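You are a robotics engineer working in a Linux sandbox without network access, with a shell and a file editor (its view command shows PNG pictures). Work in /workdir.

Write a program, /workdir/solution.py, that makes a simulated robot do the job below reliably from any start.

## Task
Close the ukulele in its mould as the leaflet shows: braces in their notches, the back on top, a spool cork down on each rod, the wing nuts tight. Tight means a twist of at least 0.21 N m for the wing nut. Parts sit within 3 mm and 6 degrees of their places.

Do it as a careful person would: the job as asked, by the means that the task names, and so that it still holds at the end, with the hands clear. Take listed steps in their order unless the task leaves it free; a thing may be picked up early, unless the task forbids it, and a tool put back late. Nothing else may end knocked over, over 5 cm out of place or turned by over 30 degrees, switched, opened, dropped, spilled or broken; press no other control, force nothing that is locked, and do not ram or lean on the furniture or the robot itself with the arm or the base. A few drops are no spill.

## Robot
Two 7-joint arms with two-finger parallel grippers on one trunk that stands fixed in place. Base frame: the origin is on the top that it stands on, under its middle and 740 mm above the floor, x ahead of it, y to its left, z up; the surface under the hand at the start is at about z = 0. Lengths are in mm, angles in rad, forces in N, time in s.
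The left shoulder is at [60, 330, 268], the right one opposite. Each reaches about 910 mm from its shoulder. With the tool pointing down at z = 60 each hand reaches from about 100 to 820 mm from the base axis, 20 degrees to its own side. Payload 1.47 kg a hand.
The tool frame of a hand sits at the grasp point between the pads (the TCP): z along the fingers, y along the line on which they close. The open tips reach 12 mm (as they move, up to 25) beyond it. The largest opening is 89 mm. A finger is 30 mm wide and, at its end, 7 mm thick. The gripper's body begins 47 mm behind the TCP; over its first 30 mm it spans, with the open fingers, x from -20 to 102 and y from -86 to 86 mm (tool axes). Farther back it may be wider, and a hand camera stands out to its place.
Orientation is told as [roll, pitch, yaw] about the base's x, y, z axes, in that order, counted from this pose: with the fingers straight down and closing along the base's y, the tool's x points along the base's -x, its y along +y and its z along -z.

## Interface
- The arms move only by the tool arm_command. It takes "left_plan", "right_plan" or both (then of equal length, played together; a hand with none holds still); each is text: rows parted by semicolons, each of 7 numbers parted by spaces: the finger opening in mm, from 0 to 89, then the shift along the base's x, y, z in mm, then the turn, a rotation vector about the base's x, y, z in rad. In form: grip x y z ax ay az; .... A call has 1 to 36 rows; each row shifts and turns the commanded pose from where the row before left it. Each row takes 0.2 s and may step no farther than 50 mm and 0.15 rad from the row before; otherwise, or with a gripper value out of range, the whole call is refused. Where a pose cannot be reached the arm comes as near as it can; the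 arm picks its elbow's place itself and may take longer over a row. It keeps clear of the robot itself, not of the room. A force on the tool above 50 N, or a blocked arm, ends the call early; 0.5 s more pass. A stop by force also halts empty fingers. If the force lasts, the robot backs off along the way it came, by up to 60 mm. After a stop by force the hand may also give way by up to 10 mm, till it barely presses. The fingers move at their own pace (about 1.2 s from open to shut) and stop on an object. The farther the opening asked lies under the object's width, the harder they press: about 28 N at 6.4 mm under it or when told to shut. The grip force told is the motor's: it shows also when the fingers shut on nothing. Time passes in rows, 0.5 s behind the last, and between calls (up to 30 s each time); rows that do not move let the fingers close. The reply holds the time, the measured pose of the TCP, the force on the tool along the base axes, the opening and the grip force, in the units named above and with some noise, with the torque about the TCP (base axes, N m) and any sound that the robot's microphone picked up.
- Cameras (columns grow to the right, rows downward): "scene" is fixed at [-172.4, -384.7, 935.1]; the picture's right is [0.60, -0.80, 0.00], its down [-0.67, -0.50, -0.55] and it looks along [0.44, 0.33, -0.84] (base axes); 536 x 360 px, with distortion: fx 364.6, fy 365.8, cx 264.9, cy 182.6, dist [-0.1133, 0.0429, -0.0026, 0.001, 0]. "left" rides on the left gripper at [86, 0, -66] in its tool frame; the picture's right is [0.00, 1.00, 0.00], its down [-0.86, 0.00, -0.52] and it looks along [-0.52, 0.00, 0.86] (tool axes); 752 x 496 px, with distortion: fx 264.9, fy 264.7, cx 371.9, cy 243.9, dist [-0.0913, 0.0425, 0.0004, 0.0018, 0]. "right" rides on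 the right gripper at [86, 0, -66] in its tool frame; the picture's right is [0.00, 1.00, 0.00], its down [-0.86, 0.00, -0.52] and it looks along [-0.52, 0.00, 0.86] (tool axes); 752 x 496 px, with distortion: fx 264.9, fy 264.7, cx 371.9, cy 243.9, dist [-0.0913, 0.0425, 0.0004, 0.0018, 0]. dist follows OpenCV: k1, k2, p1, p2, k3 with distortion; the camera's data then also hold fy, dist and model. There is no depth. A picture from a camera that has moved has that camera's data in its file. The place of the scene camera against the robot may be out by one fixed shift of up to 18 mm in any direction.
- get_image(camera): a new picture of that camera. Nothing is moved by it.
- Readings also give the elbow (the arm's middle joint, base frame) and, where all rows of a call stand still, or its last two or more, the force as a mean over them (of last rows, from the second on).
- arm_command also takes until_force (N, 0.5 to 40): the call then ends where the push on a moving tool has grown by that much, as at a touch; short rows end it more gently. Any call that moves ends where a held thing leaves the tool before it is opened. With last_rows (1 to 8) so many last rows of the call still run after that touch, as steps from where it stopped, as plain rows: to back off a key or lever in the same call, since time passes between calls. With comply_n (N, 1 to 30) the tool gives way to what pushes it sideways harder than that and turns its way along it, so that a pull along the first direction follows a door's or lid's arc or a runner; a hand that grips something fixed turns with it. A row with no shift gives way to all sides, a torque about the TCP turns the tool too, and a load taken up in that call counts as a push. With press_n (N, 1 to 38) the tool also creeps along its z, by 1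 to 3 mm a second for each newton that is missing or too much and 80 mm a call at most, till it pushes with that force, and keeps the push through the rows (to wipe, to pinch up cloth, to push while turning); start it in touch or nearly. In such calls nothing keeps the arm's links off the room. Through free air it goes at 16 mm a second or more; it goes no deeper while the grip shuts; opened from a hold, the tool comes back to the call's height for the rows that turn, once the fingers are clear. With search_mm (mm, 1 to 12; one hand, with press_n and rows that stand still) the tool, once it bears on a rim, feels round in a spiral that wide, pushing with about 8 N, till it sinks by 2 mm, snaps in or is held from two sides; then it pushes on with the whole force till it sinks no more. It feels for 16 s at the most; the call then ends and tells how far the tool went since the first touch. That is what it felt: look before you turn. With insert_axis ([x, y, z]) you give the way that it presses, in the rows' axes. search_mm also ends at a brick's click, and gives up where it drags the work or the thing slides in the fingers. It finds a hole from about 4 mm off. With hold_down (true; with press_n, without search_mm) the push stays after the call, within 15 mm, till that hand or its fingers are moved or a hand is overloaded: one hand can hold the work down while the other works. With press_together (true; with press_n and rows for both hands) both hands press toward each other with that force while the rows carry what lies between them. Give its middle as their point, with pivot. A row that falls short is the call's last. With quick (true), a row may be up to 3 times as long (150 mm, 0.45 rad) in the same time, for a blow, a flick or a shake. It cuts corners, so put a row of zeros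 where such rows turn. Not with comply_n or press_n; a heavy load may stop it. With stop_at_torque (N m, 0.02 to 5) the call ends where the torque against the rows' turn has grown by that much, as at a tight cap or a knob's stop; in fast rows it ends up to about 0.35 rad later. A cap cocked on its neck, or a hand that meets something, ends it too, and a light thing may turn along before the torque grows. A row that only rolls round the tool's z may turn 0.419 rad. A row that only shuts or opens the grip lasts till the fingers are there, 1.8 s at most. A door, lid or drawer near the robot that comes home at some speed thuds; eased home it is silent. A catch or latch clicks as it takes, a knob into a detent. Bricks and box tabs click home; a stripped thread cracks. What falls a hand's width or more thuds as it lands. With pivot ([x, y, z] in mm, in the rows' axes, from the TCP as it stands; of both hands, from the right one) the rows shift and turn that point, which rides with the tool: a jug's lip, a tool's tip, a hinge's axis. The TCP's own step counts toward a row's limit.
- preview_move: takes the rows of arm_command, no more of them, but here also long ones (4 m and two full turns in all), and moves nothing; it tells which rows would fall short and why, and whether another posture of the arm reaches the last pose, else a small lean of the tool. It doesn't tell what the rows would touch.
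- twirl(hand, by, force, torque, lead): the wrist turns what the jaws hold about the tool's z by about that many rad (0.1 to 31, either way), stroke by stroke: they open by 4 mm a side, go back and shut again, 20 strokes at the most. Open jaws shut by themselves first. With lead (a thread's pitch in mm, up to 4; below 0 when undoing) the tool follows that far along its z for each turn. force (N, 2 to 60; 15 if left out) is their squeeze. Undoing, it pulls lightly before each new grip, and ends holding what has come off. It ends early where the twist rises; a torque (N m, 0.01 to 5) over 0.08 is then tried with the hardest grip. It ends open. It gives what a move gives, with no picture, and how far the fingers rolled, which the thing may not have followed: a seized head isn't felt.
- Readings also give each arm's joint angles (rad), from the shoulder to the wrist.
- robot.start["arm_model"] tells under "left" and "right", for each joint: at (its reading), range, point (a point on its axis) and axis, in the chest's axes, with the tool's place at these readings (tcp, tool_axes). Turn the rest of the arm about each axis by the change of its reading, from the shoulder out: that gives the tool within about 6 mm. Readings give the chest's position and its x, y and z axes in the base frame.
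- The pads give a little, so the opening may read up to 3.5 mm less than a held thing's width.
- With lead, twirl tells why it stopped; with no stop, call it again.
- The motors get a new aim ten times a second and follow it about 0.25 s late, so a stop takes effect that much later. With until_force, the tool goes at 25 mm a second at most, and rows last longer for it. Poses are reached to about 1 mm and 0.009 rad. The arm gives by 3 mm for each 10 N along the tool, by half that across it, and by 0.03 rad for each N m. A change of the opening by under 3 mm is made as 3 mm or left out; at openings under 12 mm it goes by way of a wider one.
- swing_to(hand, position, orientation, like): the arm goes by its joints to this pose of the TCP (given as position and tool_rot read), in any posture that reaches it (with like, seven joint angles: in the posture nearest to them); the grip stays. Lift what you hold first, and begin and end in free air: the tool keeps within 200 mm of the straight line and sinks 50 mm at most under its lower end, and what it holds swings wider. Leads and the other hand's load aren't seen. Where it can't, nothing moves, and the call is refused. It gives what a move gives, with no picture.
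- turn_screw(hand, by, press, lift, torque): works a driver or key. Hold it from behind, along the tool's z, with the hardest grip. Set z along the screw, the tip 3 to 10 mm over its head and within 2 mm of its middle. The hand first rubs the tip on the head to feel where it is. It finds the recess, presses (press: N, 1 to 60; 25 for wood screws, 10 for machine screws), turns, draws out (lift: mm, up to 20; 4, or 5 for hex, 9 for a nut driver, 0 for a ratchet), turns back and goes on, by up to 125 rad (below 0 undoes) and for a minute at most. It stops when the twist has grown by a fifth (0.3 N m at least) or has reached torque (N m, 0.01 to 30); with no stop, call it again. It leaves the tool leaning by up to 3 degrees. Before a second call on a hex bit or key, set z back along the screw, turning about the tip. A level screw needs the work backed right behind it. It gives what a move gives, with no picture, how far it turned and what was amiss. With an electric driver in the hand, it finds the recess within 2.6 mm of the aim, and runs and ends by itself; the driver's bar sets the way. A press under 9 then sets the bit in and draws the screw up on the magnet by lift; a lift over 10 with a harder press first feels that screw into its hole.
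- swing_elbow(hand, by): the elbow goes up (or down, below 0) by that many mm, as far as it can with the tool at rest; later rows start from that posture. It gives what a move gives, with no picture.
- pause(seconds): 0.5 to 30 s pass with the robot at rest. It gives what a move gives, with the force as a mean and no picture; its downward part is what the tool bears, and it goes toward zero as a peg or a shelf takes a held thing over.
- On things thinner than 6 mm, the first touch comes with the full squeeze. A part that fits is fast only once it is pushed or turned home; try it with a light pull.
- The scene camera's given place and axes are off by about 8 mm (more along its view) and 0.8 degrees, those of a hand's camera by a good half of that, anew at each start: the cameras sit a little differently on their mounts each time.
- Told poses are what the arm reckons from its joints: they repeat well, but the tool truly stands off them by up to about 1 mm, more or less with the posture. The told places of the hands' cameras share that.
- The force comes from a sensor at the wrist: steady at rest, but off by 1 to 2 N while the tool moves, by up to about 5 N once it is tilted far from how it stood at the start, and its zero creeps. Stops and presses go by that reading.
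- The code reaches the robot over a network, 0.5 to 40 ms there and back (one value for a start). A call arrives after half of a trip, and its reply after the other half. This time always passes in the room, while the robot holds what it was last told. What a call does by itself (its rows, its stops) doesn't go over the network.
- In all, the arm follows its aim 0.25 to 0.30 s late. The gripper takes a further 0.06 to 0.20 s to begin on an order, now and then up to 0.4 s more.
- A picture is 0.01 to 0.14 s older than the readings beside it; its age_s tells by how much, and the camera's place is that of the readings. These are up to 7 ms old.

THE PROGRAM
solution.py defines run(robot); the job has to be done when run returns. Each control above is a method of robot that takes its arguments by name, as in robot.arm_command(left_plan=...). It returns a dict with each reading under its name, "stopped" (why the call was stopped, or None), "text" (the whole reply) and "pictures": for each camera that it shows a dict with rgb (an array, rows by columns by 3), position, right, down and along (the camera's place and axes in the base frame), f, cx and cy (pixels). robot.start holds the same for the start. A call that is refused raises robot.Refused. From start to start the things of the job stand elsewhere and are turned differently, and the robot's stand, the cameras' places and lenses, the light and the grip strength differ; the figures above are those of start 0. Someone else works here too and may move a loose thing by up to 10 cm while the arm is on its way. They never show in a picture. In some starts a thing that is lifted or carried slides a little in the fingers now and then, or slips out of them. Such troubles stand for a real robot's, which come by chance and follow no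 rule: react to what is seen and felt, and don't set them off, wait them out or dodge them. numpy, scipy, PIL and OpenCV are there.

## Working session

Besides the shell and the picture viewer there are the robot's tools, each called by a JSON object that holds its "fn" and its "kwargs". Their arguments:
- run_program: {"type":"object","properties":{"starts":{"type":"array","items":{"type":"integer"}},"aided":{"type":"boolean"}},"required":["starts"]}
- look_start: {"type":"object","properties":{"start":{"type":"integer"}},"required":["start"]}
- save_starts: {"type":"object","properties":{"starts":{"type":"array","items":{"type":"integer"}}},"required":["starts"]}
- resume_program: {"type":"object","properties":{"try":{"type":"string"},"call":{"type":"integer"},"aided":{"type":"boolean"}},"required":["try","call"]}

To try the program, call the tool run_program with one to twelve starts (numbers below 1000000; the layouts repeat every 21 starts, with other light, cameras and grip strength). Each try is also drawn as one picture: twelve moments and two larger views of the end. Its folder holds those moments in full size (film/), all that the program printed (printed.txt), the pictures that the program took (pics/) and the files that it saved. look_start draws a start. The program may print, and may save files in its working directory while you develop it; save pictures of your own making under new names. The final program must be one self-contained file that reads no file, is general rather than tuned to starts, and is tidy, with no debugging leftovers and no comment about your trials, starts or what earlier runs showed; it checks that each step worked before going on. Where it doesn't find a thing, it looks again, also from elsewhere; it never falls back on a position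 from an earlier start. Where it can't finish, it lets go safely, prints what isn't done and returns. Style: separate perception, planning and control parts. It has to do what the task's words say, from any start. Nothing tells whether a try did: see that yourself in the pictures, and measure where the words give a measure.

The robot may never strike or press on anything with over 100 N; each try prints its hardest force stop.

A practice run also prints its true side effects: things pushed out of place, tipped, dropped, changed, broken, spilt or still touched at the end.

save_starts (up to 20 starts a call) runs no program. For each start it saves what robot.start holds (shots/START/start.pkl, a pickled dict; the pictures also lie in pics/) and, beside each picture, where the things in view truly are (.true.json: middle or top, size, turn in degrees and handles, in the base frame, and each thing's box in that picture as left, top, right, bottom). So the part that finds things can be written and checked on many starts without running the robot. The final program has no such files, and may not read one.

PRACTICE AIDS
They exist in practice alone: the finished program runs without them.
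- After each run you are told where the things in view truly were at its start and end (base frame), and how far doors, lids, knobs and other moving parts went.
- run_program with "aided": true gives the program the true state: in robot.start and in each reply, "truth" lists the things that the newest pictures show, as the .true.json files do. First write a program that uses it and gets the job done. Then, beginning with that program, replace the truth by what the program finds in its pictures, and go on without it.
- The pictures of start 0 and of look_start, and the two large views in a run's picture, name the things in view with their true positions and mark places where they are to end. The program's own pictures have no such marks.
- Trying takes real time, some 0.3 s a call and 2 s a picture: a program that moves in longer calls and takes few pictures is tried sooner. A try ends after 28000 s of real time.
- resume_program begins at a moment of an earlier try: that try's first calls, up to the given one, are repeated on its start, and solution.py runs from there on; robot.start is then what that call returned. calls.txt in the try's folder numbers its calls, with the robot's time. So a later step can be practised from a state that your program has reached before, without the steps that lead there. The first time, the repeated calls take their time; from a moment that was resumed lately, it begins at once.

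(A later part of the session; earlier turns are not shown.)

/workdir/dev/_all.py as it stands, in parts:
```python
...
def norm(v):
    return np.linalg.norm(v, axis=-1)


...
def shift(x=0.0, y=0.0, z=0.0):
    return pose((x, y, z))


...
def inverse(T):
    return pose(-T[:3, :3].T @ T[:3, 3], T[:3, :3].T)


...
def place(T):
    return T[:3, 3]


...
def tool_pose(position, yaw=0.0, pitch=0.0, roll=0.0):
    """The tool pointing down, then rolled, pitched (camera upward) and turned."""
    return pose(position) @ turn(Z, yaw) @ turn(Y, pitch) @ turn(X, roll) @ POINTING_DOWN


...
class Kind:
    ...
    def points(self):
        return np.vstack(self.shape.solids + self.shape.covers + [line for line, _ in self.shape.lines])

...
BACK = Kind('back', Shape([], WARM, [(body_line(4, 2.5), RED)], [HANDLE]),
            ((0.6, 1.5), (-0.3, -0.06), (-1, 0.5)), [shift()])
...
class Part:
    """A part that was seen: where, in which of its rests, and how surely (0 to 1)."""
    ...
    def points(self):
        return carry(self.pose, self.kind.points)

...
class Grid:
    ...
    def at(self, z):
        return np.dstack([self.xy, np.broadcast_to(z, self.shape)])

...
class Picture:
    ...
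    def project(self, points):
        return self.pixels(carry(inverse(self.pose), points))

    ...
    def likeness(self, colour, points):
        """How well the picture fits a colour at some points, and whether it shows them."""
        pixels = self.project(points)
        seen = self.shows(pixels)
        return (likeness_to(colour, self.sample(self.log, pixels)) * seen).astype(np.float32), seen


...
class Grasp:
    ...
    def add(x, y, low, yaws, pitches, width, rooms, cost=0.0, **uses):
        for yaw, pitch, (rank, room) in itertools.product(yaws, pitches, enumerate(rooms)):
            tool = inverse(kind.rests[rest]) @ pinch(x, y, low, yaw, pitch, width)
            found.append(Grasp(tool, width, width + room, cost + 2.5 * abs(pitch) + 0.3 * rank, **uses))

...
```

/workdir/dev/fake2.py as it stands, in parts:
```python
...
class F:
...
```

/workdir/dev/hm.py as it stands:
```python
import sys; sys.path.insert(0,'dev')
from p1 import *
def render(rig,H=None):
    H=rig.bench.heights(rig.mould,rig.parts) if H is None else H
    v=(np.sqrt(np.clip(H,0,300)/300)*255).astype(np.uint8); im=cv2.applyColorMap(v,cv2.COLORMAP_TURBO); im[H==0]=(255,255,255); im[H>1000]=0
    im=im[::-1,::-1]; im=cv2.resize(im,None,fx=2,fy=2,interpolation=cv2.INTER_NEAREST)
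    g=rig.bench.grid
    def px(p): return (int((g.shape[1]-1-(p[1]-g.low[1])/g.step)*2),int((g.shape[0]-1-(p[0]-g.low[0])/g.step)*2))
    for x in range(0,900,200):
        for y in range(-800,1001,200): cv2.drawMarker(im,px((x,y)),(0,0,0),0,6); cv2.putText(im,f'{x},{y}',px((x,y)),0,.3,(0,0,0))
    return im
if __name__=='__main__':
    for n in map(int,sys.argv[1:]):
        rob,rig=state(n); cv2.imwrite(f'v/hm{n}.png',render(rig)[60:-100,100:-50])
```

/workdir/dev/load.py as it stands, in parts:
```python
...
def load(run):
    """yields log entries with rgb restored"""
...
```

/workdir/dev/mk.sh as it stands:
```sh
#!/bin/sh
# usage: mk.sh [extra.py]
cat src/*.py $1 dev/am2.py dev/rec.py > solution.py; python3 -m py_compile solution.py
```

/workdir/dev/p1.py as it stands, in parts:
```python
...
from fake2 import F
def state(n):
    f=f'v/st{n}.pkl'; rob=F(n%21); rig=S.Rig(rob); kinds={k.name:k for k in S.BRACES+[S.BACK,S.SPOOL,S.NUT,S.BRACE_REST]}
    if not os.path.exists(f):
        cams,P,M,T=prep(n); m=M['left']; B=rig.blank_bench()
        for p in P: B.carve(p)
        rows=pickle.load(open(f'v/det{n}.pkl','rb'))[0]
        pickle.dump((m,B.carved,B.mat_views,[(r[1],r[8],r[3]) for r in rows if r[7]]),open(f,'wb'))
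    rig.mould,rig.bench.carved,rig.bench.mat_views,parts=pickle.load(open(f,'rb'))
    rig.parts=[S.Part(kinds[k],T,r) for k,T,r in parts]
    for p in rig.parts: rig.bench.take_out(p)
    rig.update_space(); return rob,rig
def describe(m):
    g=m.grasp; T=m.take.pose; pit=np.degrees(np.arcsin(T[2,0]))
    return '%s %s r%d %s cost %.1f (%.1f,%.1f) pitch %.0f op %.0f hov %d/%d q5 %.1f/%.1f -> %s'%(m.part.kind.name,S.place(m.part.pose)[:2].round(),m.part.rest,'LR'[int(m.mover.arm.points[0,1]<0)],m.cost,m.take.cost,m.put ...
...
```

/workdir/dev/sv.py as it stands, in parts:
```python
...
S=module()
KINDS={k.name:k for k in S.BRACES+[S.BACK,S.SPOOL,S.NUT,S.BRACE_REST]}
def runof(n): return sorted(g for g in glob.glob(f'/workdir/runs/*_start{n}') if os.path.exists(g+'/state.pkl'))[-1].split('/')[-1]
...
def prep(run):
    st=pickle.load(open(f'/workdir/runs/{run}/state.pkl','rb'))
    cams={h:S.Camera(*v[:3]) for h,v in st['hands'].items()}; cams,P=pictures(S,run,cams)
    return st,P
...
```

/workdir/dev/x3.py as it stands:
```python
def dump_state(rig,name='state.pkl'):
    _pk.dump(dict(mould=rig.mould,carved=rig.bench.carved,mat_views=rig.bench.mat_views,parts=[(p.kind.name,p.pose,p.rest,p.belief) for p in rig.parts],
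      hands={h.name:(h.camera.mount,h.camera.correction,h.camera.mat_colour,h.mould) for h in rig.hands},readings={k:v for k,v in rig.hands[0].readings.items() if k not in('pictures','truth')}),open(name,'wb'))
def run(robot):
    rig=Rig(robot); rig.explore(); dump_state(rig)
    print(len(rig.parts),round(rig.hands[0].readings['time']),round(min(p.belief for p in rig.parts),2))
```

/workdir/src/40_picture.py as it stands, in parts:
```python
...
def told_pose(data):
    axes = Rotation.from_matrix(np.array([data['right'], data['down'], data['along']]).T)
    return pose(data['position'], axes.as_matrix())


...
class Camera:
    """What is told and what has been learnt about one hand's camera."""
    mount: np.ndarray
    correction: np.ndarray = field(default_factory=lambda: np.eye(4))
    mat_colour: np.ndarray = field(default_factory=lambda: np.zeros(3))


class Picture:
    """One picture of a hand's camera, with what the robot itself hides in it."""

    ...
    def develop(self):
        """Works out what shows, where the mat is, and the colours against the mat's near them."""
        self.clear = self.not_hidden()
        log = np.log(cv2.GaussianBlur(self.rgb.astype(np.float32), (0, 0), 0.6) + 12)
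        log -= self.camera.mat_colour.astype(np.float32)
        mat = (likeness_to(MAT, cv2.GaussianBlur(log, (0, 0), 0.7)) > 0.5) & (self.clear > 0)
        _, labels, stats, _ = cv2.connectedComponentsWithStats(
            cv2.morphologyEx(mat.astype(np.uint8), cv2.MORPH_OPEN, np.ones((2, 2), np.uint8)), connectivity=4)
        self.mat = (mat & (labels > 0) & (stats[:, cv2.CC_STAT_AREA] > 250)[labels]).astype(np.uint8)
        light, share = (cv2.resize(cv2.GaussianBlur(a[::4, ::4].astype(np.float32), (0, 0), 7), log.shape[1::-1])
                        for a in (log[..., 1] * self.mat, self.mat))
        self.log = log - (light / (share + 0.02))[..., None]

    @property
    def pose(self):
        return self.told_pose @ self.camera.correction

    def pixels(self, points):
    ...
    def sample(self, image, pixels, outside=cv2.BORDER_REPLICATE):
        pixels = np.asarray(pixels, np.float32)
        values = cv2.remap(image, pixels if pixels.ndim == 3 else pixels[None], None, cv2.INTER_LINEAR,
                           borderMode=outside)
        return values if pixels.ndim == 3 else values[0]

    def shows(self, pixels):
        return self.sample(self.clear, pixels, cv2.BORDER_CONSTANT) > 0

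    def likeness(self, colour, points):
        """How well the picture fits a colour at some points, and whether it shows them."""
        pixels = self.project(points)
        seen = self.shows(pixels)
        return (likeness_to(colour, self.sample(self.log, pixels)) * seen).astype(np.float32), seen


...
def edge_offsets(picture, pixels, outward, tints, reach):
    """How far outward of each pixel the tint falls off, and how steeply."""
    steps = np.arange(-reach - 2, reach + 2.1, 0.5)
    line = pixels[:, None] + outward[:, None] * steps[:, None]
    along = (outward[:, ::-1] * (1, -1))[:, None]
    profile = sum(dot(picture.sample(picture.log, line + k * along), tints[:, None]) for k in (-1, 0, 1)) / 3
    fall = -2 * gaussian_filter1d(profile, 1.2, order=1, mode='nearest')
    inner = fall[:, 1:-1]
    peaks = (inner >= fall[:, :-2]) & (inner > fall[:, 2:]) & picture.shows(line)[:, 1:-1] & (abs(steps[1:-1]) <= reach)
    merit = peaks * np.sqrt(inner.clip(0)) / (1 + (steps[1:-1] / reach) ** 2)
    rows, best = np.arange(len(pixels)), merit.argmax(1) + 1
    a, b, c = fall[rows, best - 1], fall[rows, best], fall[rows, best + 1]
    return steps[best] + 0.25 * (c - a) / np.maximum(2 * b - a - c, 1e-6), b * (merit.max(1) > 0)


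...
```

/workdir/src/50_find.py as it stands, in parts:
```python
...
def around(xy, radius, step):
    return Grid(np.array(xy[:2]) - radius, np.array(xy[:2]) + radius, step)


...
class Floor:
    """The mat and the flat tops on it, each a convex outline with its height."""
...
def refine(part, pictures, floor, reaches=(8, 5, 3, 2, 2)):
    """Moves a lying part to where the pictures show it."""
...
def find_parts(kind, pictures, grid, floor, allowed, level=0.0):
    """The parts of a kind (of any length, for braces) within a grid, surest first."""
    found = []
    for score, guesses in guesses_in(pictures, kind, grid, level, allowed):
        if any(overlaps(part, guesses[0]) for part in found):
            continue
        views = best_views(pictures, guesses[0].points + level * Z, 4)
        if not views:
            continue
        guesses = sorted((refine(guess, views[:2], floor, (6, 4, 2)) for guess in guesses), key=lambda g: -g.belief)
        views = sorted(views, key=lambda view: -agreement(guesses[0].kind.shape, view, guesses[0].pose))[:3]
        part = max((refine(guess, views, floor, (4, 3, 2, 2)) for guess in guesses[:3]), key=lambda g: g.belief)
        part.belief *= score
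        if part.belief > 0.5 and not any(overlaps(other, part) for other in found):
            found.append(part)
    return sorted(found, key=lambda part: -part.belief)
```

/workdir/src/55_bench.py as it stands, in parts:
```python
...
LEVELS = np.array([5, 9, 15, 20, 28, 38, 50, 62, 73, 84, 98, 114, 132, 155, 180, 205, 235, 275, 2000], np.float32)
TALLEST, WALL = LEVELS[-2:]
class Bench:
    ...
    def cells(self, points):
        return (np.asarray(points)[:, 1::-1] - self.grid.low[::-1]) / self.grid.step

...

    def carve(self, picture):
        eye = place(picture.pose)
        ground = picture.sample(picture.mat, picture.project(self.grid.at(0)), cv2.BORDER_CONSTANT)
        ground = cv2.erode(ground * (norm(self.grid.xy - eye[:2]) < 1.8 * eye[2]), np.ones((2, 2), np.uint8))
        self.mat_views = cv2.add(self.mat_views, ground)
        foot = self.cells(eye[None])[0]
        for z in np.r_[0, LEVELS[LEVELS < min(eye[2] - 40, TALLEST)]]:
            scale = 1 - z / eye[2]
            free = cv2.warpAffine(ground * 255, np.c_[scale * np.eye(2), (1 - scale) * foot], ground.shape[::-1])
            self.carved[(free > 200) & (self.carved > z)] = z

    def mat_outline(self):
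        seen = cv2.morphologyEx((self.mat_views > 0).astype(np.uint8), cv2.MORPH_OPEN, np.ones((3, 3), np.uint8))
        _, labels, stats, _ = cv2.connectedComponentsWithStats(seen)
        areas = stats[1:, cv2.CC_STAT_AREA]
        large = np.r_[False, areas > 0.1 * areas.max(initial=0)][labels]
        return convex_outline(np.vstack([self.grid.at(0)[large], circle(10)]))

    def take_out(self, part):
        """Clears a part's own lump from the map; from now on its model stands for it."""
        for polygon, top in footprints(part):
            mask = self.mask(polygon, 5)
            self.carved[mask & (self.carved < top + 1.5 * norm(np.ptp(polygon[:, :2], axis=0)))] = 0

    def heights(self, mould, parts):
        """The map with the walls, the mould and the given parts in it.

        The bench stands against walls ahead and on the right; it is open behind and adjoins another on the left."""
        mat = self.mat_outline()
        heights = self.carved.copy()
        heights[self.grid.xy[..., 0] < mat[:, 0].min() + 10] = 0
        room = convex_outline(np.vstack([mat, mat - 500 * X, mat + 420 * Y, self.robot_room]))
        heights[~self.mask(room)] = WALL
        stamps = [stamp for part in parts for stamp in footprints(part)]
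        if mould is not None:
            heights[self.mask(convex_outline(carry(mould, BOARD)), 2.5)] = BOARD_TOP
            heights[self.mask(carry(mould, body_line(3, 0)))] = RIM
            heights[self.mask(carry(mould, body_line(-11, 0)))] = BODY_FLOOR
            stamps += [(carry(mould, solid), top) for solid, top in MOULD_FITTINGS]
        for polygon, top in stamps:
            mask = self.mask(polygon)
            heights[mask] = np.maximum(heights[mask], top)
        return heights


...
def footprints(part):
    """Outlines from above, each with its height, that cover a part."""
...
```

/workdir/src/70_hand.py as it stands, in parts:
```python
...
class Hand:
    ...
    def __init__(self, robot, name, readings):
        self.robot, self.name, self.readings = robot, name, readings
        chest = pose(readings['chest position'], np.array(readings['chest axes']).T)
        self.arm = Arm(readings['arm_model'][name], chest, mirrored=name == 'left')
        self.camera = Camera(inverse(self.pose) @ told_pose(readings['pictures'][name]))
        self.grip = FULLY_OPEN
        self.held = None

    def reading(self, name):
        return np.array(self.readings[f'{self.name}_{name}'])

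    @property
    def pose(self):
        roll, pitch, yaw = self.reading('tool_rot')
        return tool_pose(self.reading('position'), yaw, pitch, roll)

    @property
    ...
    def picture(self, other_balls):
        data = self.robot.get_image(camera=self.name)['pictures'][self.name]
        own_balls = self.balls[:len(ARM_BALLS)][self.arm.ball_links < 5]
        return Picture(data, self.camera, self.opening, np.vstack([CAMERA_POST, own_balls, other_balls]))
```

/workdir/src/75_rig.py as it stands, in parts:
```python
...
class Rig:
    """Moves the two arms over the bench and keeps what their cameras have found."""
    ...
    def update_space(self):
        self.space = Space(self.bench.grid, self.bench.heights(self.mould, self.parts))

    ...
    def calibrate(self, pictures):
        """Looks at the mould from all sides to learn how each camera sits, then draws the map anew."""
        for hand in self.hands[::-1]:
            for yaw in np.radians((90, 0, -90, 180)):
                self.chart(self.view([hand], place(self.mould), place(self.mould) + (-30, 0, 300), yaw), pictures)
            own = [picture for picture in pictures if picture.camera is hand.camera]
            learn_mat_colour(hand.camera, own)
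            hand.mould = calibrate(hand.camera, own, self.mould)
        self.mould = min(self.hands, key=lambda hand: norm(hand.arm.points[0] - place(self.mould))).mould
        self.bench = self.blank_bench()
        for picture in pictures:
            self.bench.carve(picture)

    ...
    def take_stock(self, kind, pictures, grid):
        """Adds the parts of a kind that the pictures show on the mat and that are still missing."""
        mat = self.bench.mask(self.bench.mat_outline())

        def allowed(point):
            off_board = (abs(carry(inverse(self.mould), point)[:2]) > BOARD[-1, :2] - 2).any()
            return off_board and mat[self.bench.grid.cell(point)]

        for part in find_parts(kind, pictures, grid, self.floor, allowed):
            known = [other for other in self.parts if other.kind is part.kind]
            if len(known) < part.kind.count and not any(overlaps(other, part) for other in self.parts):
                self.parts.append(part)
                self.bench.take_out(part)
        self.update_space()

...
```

View /workdir/v/a.png

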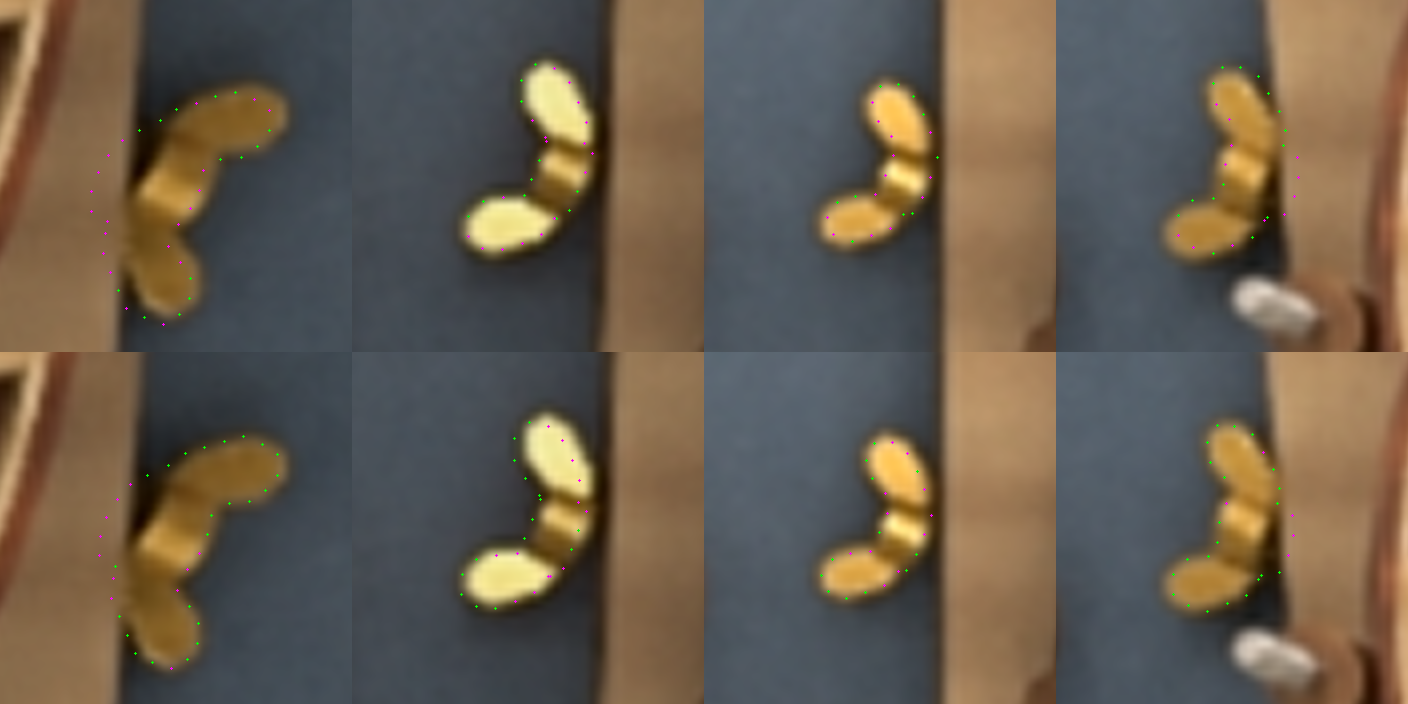

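```bash
cd /workdir; python3 - <<'EOF'
def sub(p,a,b,n=1):
    s=open(p).read(); assert s.count(a)>=1,(p,a); open(p,'w').write(s.replace(a,b))
p='src/40_picture.py'
sub(p,'''    """What is told and what has been learnt about one hand's camera."""
    mount: np.ndarray
    correction: np.ndarray = field(default_factory=lambda: np.eye(4))
    mat_colour: np.ndarray = field(default_factory=lambda: np.zeros(3))
''','''    """What is told and what has been learnt about one hand's camera.

    The frame turns what its arm reckons into poses that hold for both arms."""
    mount: np.ndarray
    correction: np.ndarray = field(default_factory=lambda: np.eye(4))
    mat_colour: np.ndarray = field(default_factory=lambda: np.zeros(3))
    frame: np.ndarray = field(default_factory=lambda: np.eye(4))
''')
sub(p,"        return self.told_pose @ self.camera.correction\n","        return self.camera.frame @ self.told_pose @ self.camera.correction\n")
sub(p,"        self.log = log - (light / (share + 0.02))[..., None]\n","        self.log = ((log - (light / (share + 0.02))[..., None]) * 4096).astype(np.int16)\n")
sub(p,'''    def shows(self, pixels):''','''    def colours(self, pixels):
        return self.sample(self.log, pixels) / np.float32(4096)

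    def shows(self, pixels):''')
sub(p,"self.sample(self.log, pixels)) * seen","self.colours(pixels)) * seen")
sub(p,"picture.sample(picture.log, line + k * along)","picture.colours(line + k * along)")
p='src/50_find.py'
sub(p,"refine(guess, views[:2], floor, (6, 4, 2))","refine(guess, views[:3], floor, (6, 4, 2))")
sub(p,"for guess in guesses[:3])","for guess in guesses[:4])")
p='src/70_hand.py'
sub(p,"self.camera = Camera(inverse(self.pose) @ told_pose","self.camera = Camera(inverse(self.told_pose) @ told_pose")
sub(p,'''    def pose(self):
        roll, pitch, yaw = self.reading('tool_rot')
        return tool_pose(self.reading('position'), yaw, pitch, roll)
''','''    def told_pose(self):
        roll, pitch, yaw = self.reading('tool_rot')
        return tool_pose(self.reading('position'), yaw, pitch, roll)

    @property
    def pose(self):
        return self.camera.frame @ self.told_pose
''')
p='src/75_rig.py'
sub(p,'''        for hand in self.hands[::-1]:
            for yaw''','''        reckoned = {}
        for hand in self.hands[::-1]:
            for yaw''')
sub(p,'''            hand.mould = calibrate(hand.camera, own, self.mould)
        self.mould = min(self.hands, key=lambda hand: norm(hand.arm.points[0] - place(self.mould))).mould
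''','''            reckoned[hand] = calibrate(hand.camera, own, self.mould)
        self.mould = reckoned[min(self.hands, key=lambda hand: norm(hand.arm.points[0] - place(self.mould)))]
        for hand in self.hands:
            hand.camera.frame = shift(*place(self.mould) - place(reckoned[hand]))
''')
sub('dev/x3.py','h.mould) for','h.camera.frame) for')
sub('dev/sv.py',"""    cams={h:S.Camera(*v[:3]) for h,v in st['hands'].items()}; cams,P""","""    cams={h:S.Camera(*v[:3],v[3] if abs(v[3][0,3])<50 else S.shift(*S.place(st['mould'])-S.place(v[3]))) for h,v in st['hands'].items()}; cams,P""")
s=open('dev/p1.py').read()
old=s[s.index('def state'):s.index('def describe')]
s=s.replace(old,'''def state(n):
    st=pickle.load(open(f'runs/{runof(n)}/state.pkl','rb')); rob=F(n%21); rig=S.Rig(rob)
    rig.mould,rig.bench.carved,rig.bench.mat_views=st['mould'],st['carved'],st['mat_views']
    rig.parts=[S.Part(KINDS[k],T,r) for k,T,r,b in st['parts']]
    rig.update_space(); return rob,rig
''')
open('dev/p1.py','w').write(s)
EOF
cat > /tmp/t.py <<'EOF'
import sys; sys.path.insert(0,'dev')
from sv import *
st,P=prep('012_start23')
g=S.around((322,-127),80,2)
print([(S.place(p.pose),p.belief) for p in S.find_parts(S.NUT,P,g,S.Floor(),lambda x:True)])
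EOF
python3 /tmp/t.py; python3 dev/hm.py 29; sh dev/mk.sh dev/x3.py
```

```text
[(array([ 257.41, -200.4 ,    6.34]), np.float64(0.9569316683537025)), (array([ 324.21, -118.75,    6.43]), np.float64(0.7655912121524403))]
```

View /workdir/v/hm29.png

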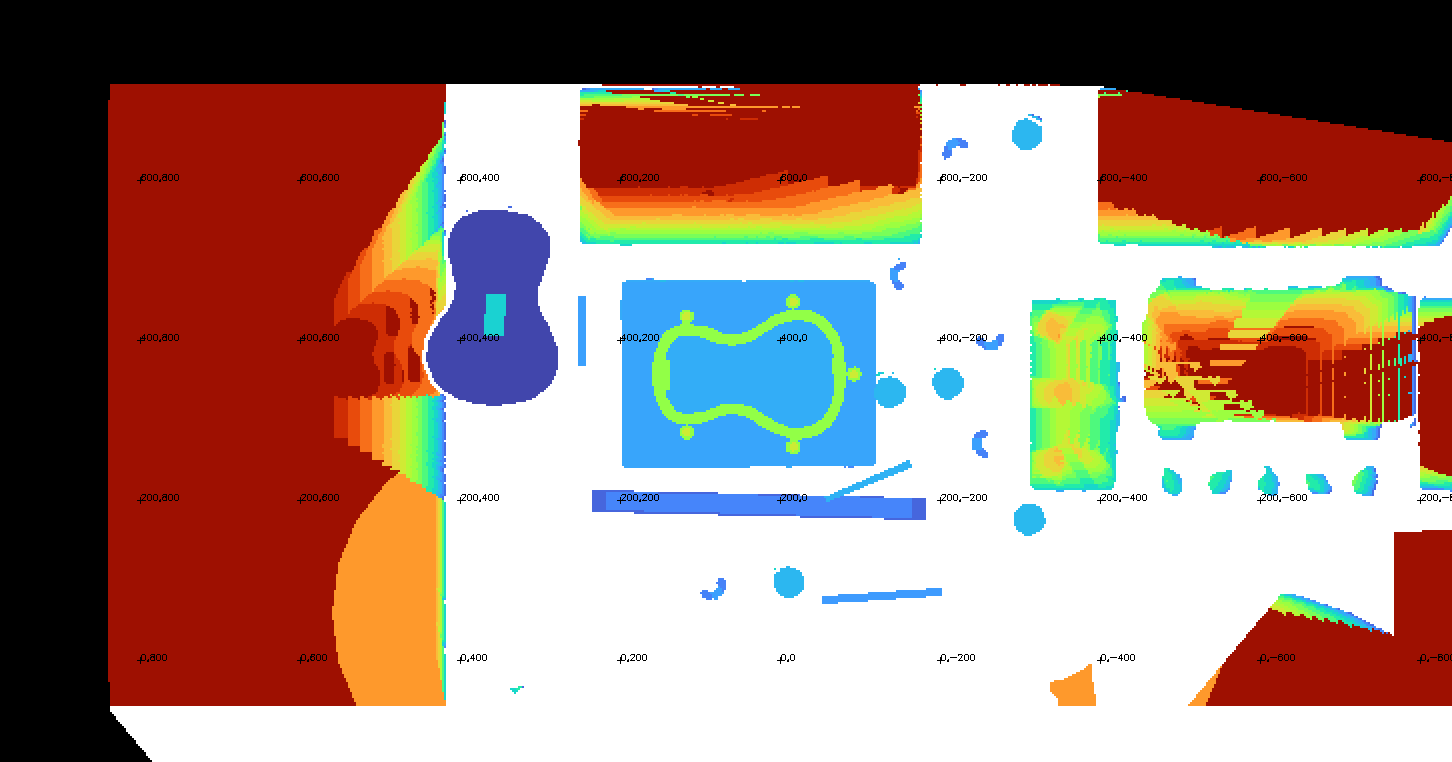

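```bash
cd /workdir; cat > dev/ed.py <<'EOF'
def sub(p,a,b):
    p='/workdir/'+p; s=open(p).read(); assert s.count(a)==1,(p,s.count(a),a); open(p,'w').write(s.replace(a,b))
def between(p,a,b,new):
    p='/workdir/'+p; s=open(p).read(); i=s.index(a); j=s.index(b,i+1) if b else len(s); open(p,'w').write(s[:i]+new+s[j:])
EOF
python3 - <<'EOF'
import sys; sys.path.insert(0,'dev')
from ed import *
p='src/55_bench.py'
between(p,'    def carve(self','    def mat_outline','''    def carve(self, picture):
        ground = picture.sample(picture.mat, picture.project(self.grid.at(0)), cv2.BORDER_CONSTANT)
        self.mat_views = cv2.add(self.mat_views, self.clear_sight(place(picture.pose), ground))

    def clear_sight(self, eye, ground):
        """Lowers the map to the lines of sight from an eye to the cells where it sees the ground."""
        ground = cv2.erode(ground * (norm(self.grid.xy - eye[:2]) < 1.8 * eye[2]), np.ones((2, 2), np.uint8))
        foot = self.cells(eye[None])[0]
        for z in np.r_[0, LEVELS[LEVELS < min(eye[2] - 40, TALLEST)]]:
            scale = 1 - z / eye[2]
            free = cv2.warpAffine(ground * 255, np.c_[scale * np.eye(2), (1 - scale) * foot], ground.shape[::-1])
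            self.carved[(free > 200) & (self.carved > z)] = z
        return ground

''')
between(p,'    def take_out(self','    def heights','''    def take_out(self, part, pictures):
        """Clears a part's own lump from the map; from now on its model stands for it."""
        for polygon, top in footprints(part):
            mask = self.mask(polygon, 5)
            self.carved[mask & (self.carved < top + 1.5 * norm(np.ptp(polygon[:, :2], axis=0)))] = 0
            for picture in pictures if part.kind is BACK else ():
                flat = mask & (picture.likeness(BACK.colour, self.grid.at(0))[0] > 0.5)
                self.clear_sight(place(picture.pose), flat.astype(np.uint8))

''')
sub('src/75_rig.py','take_out(part)','take_out(part, pictures)')
EOF
sh dev/mk.sh dev/x3.py
```

```text
(no output)
```

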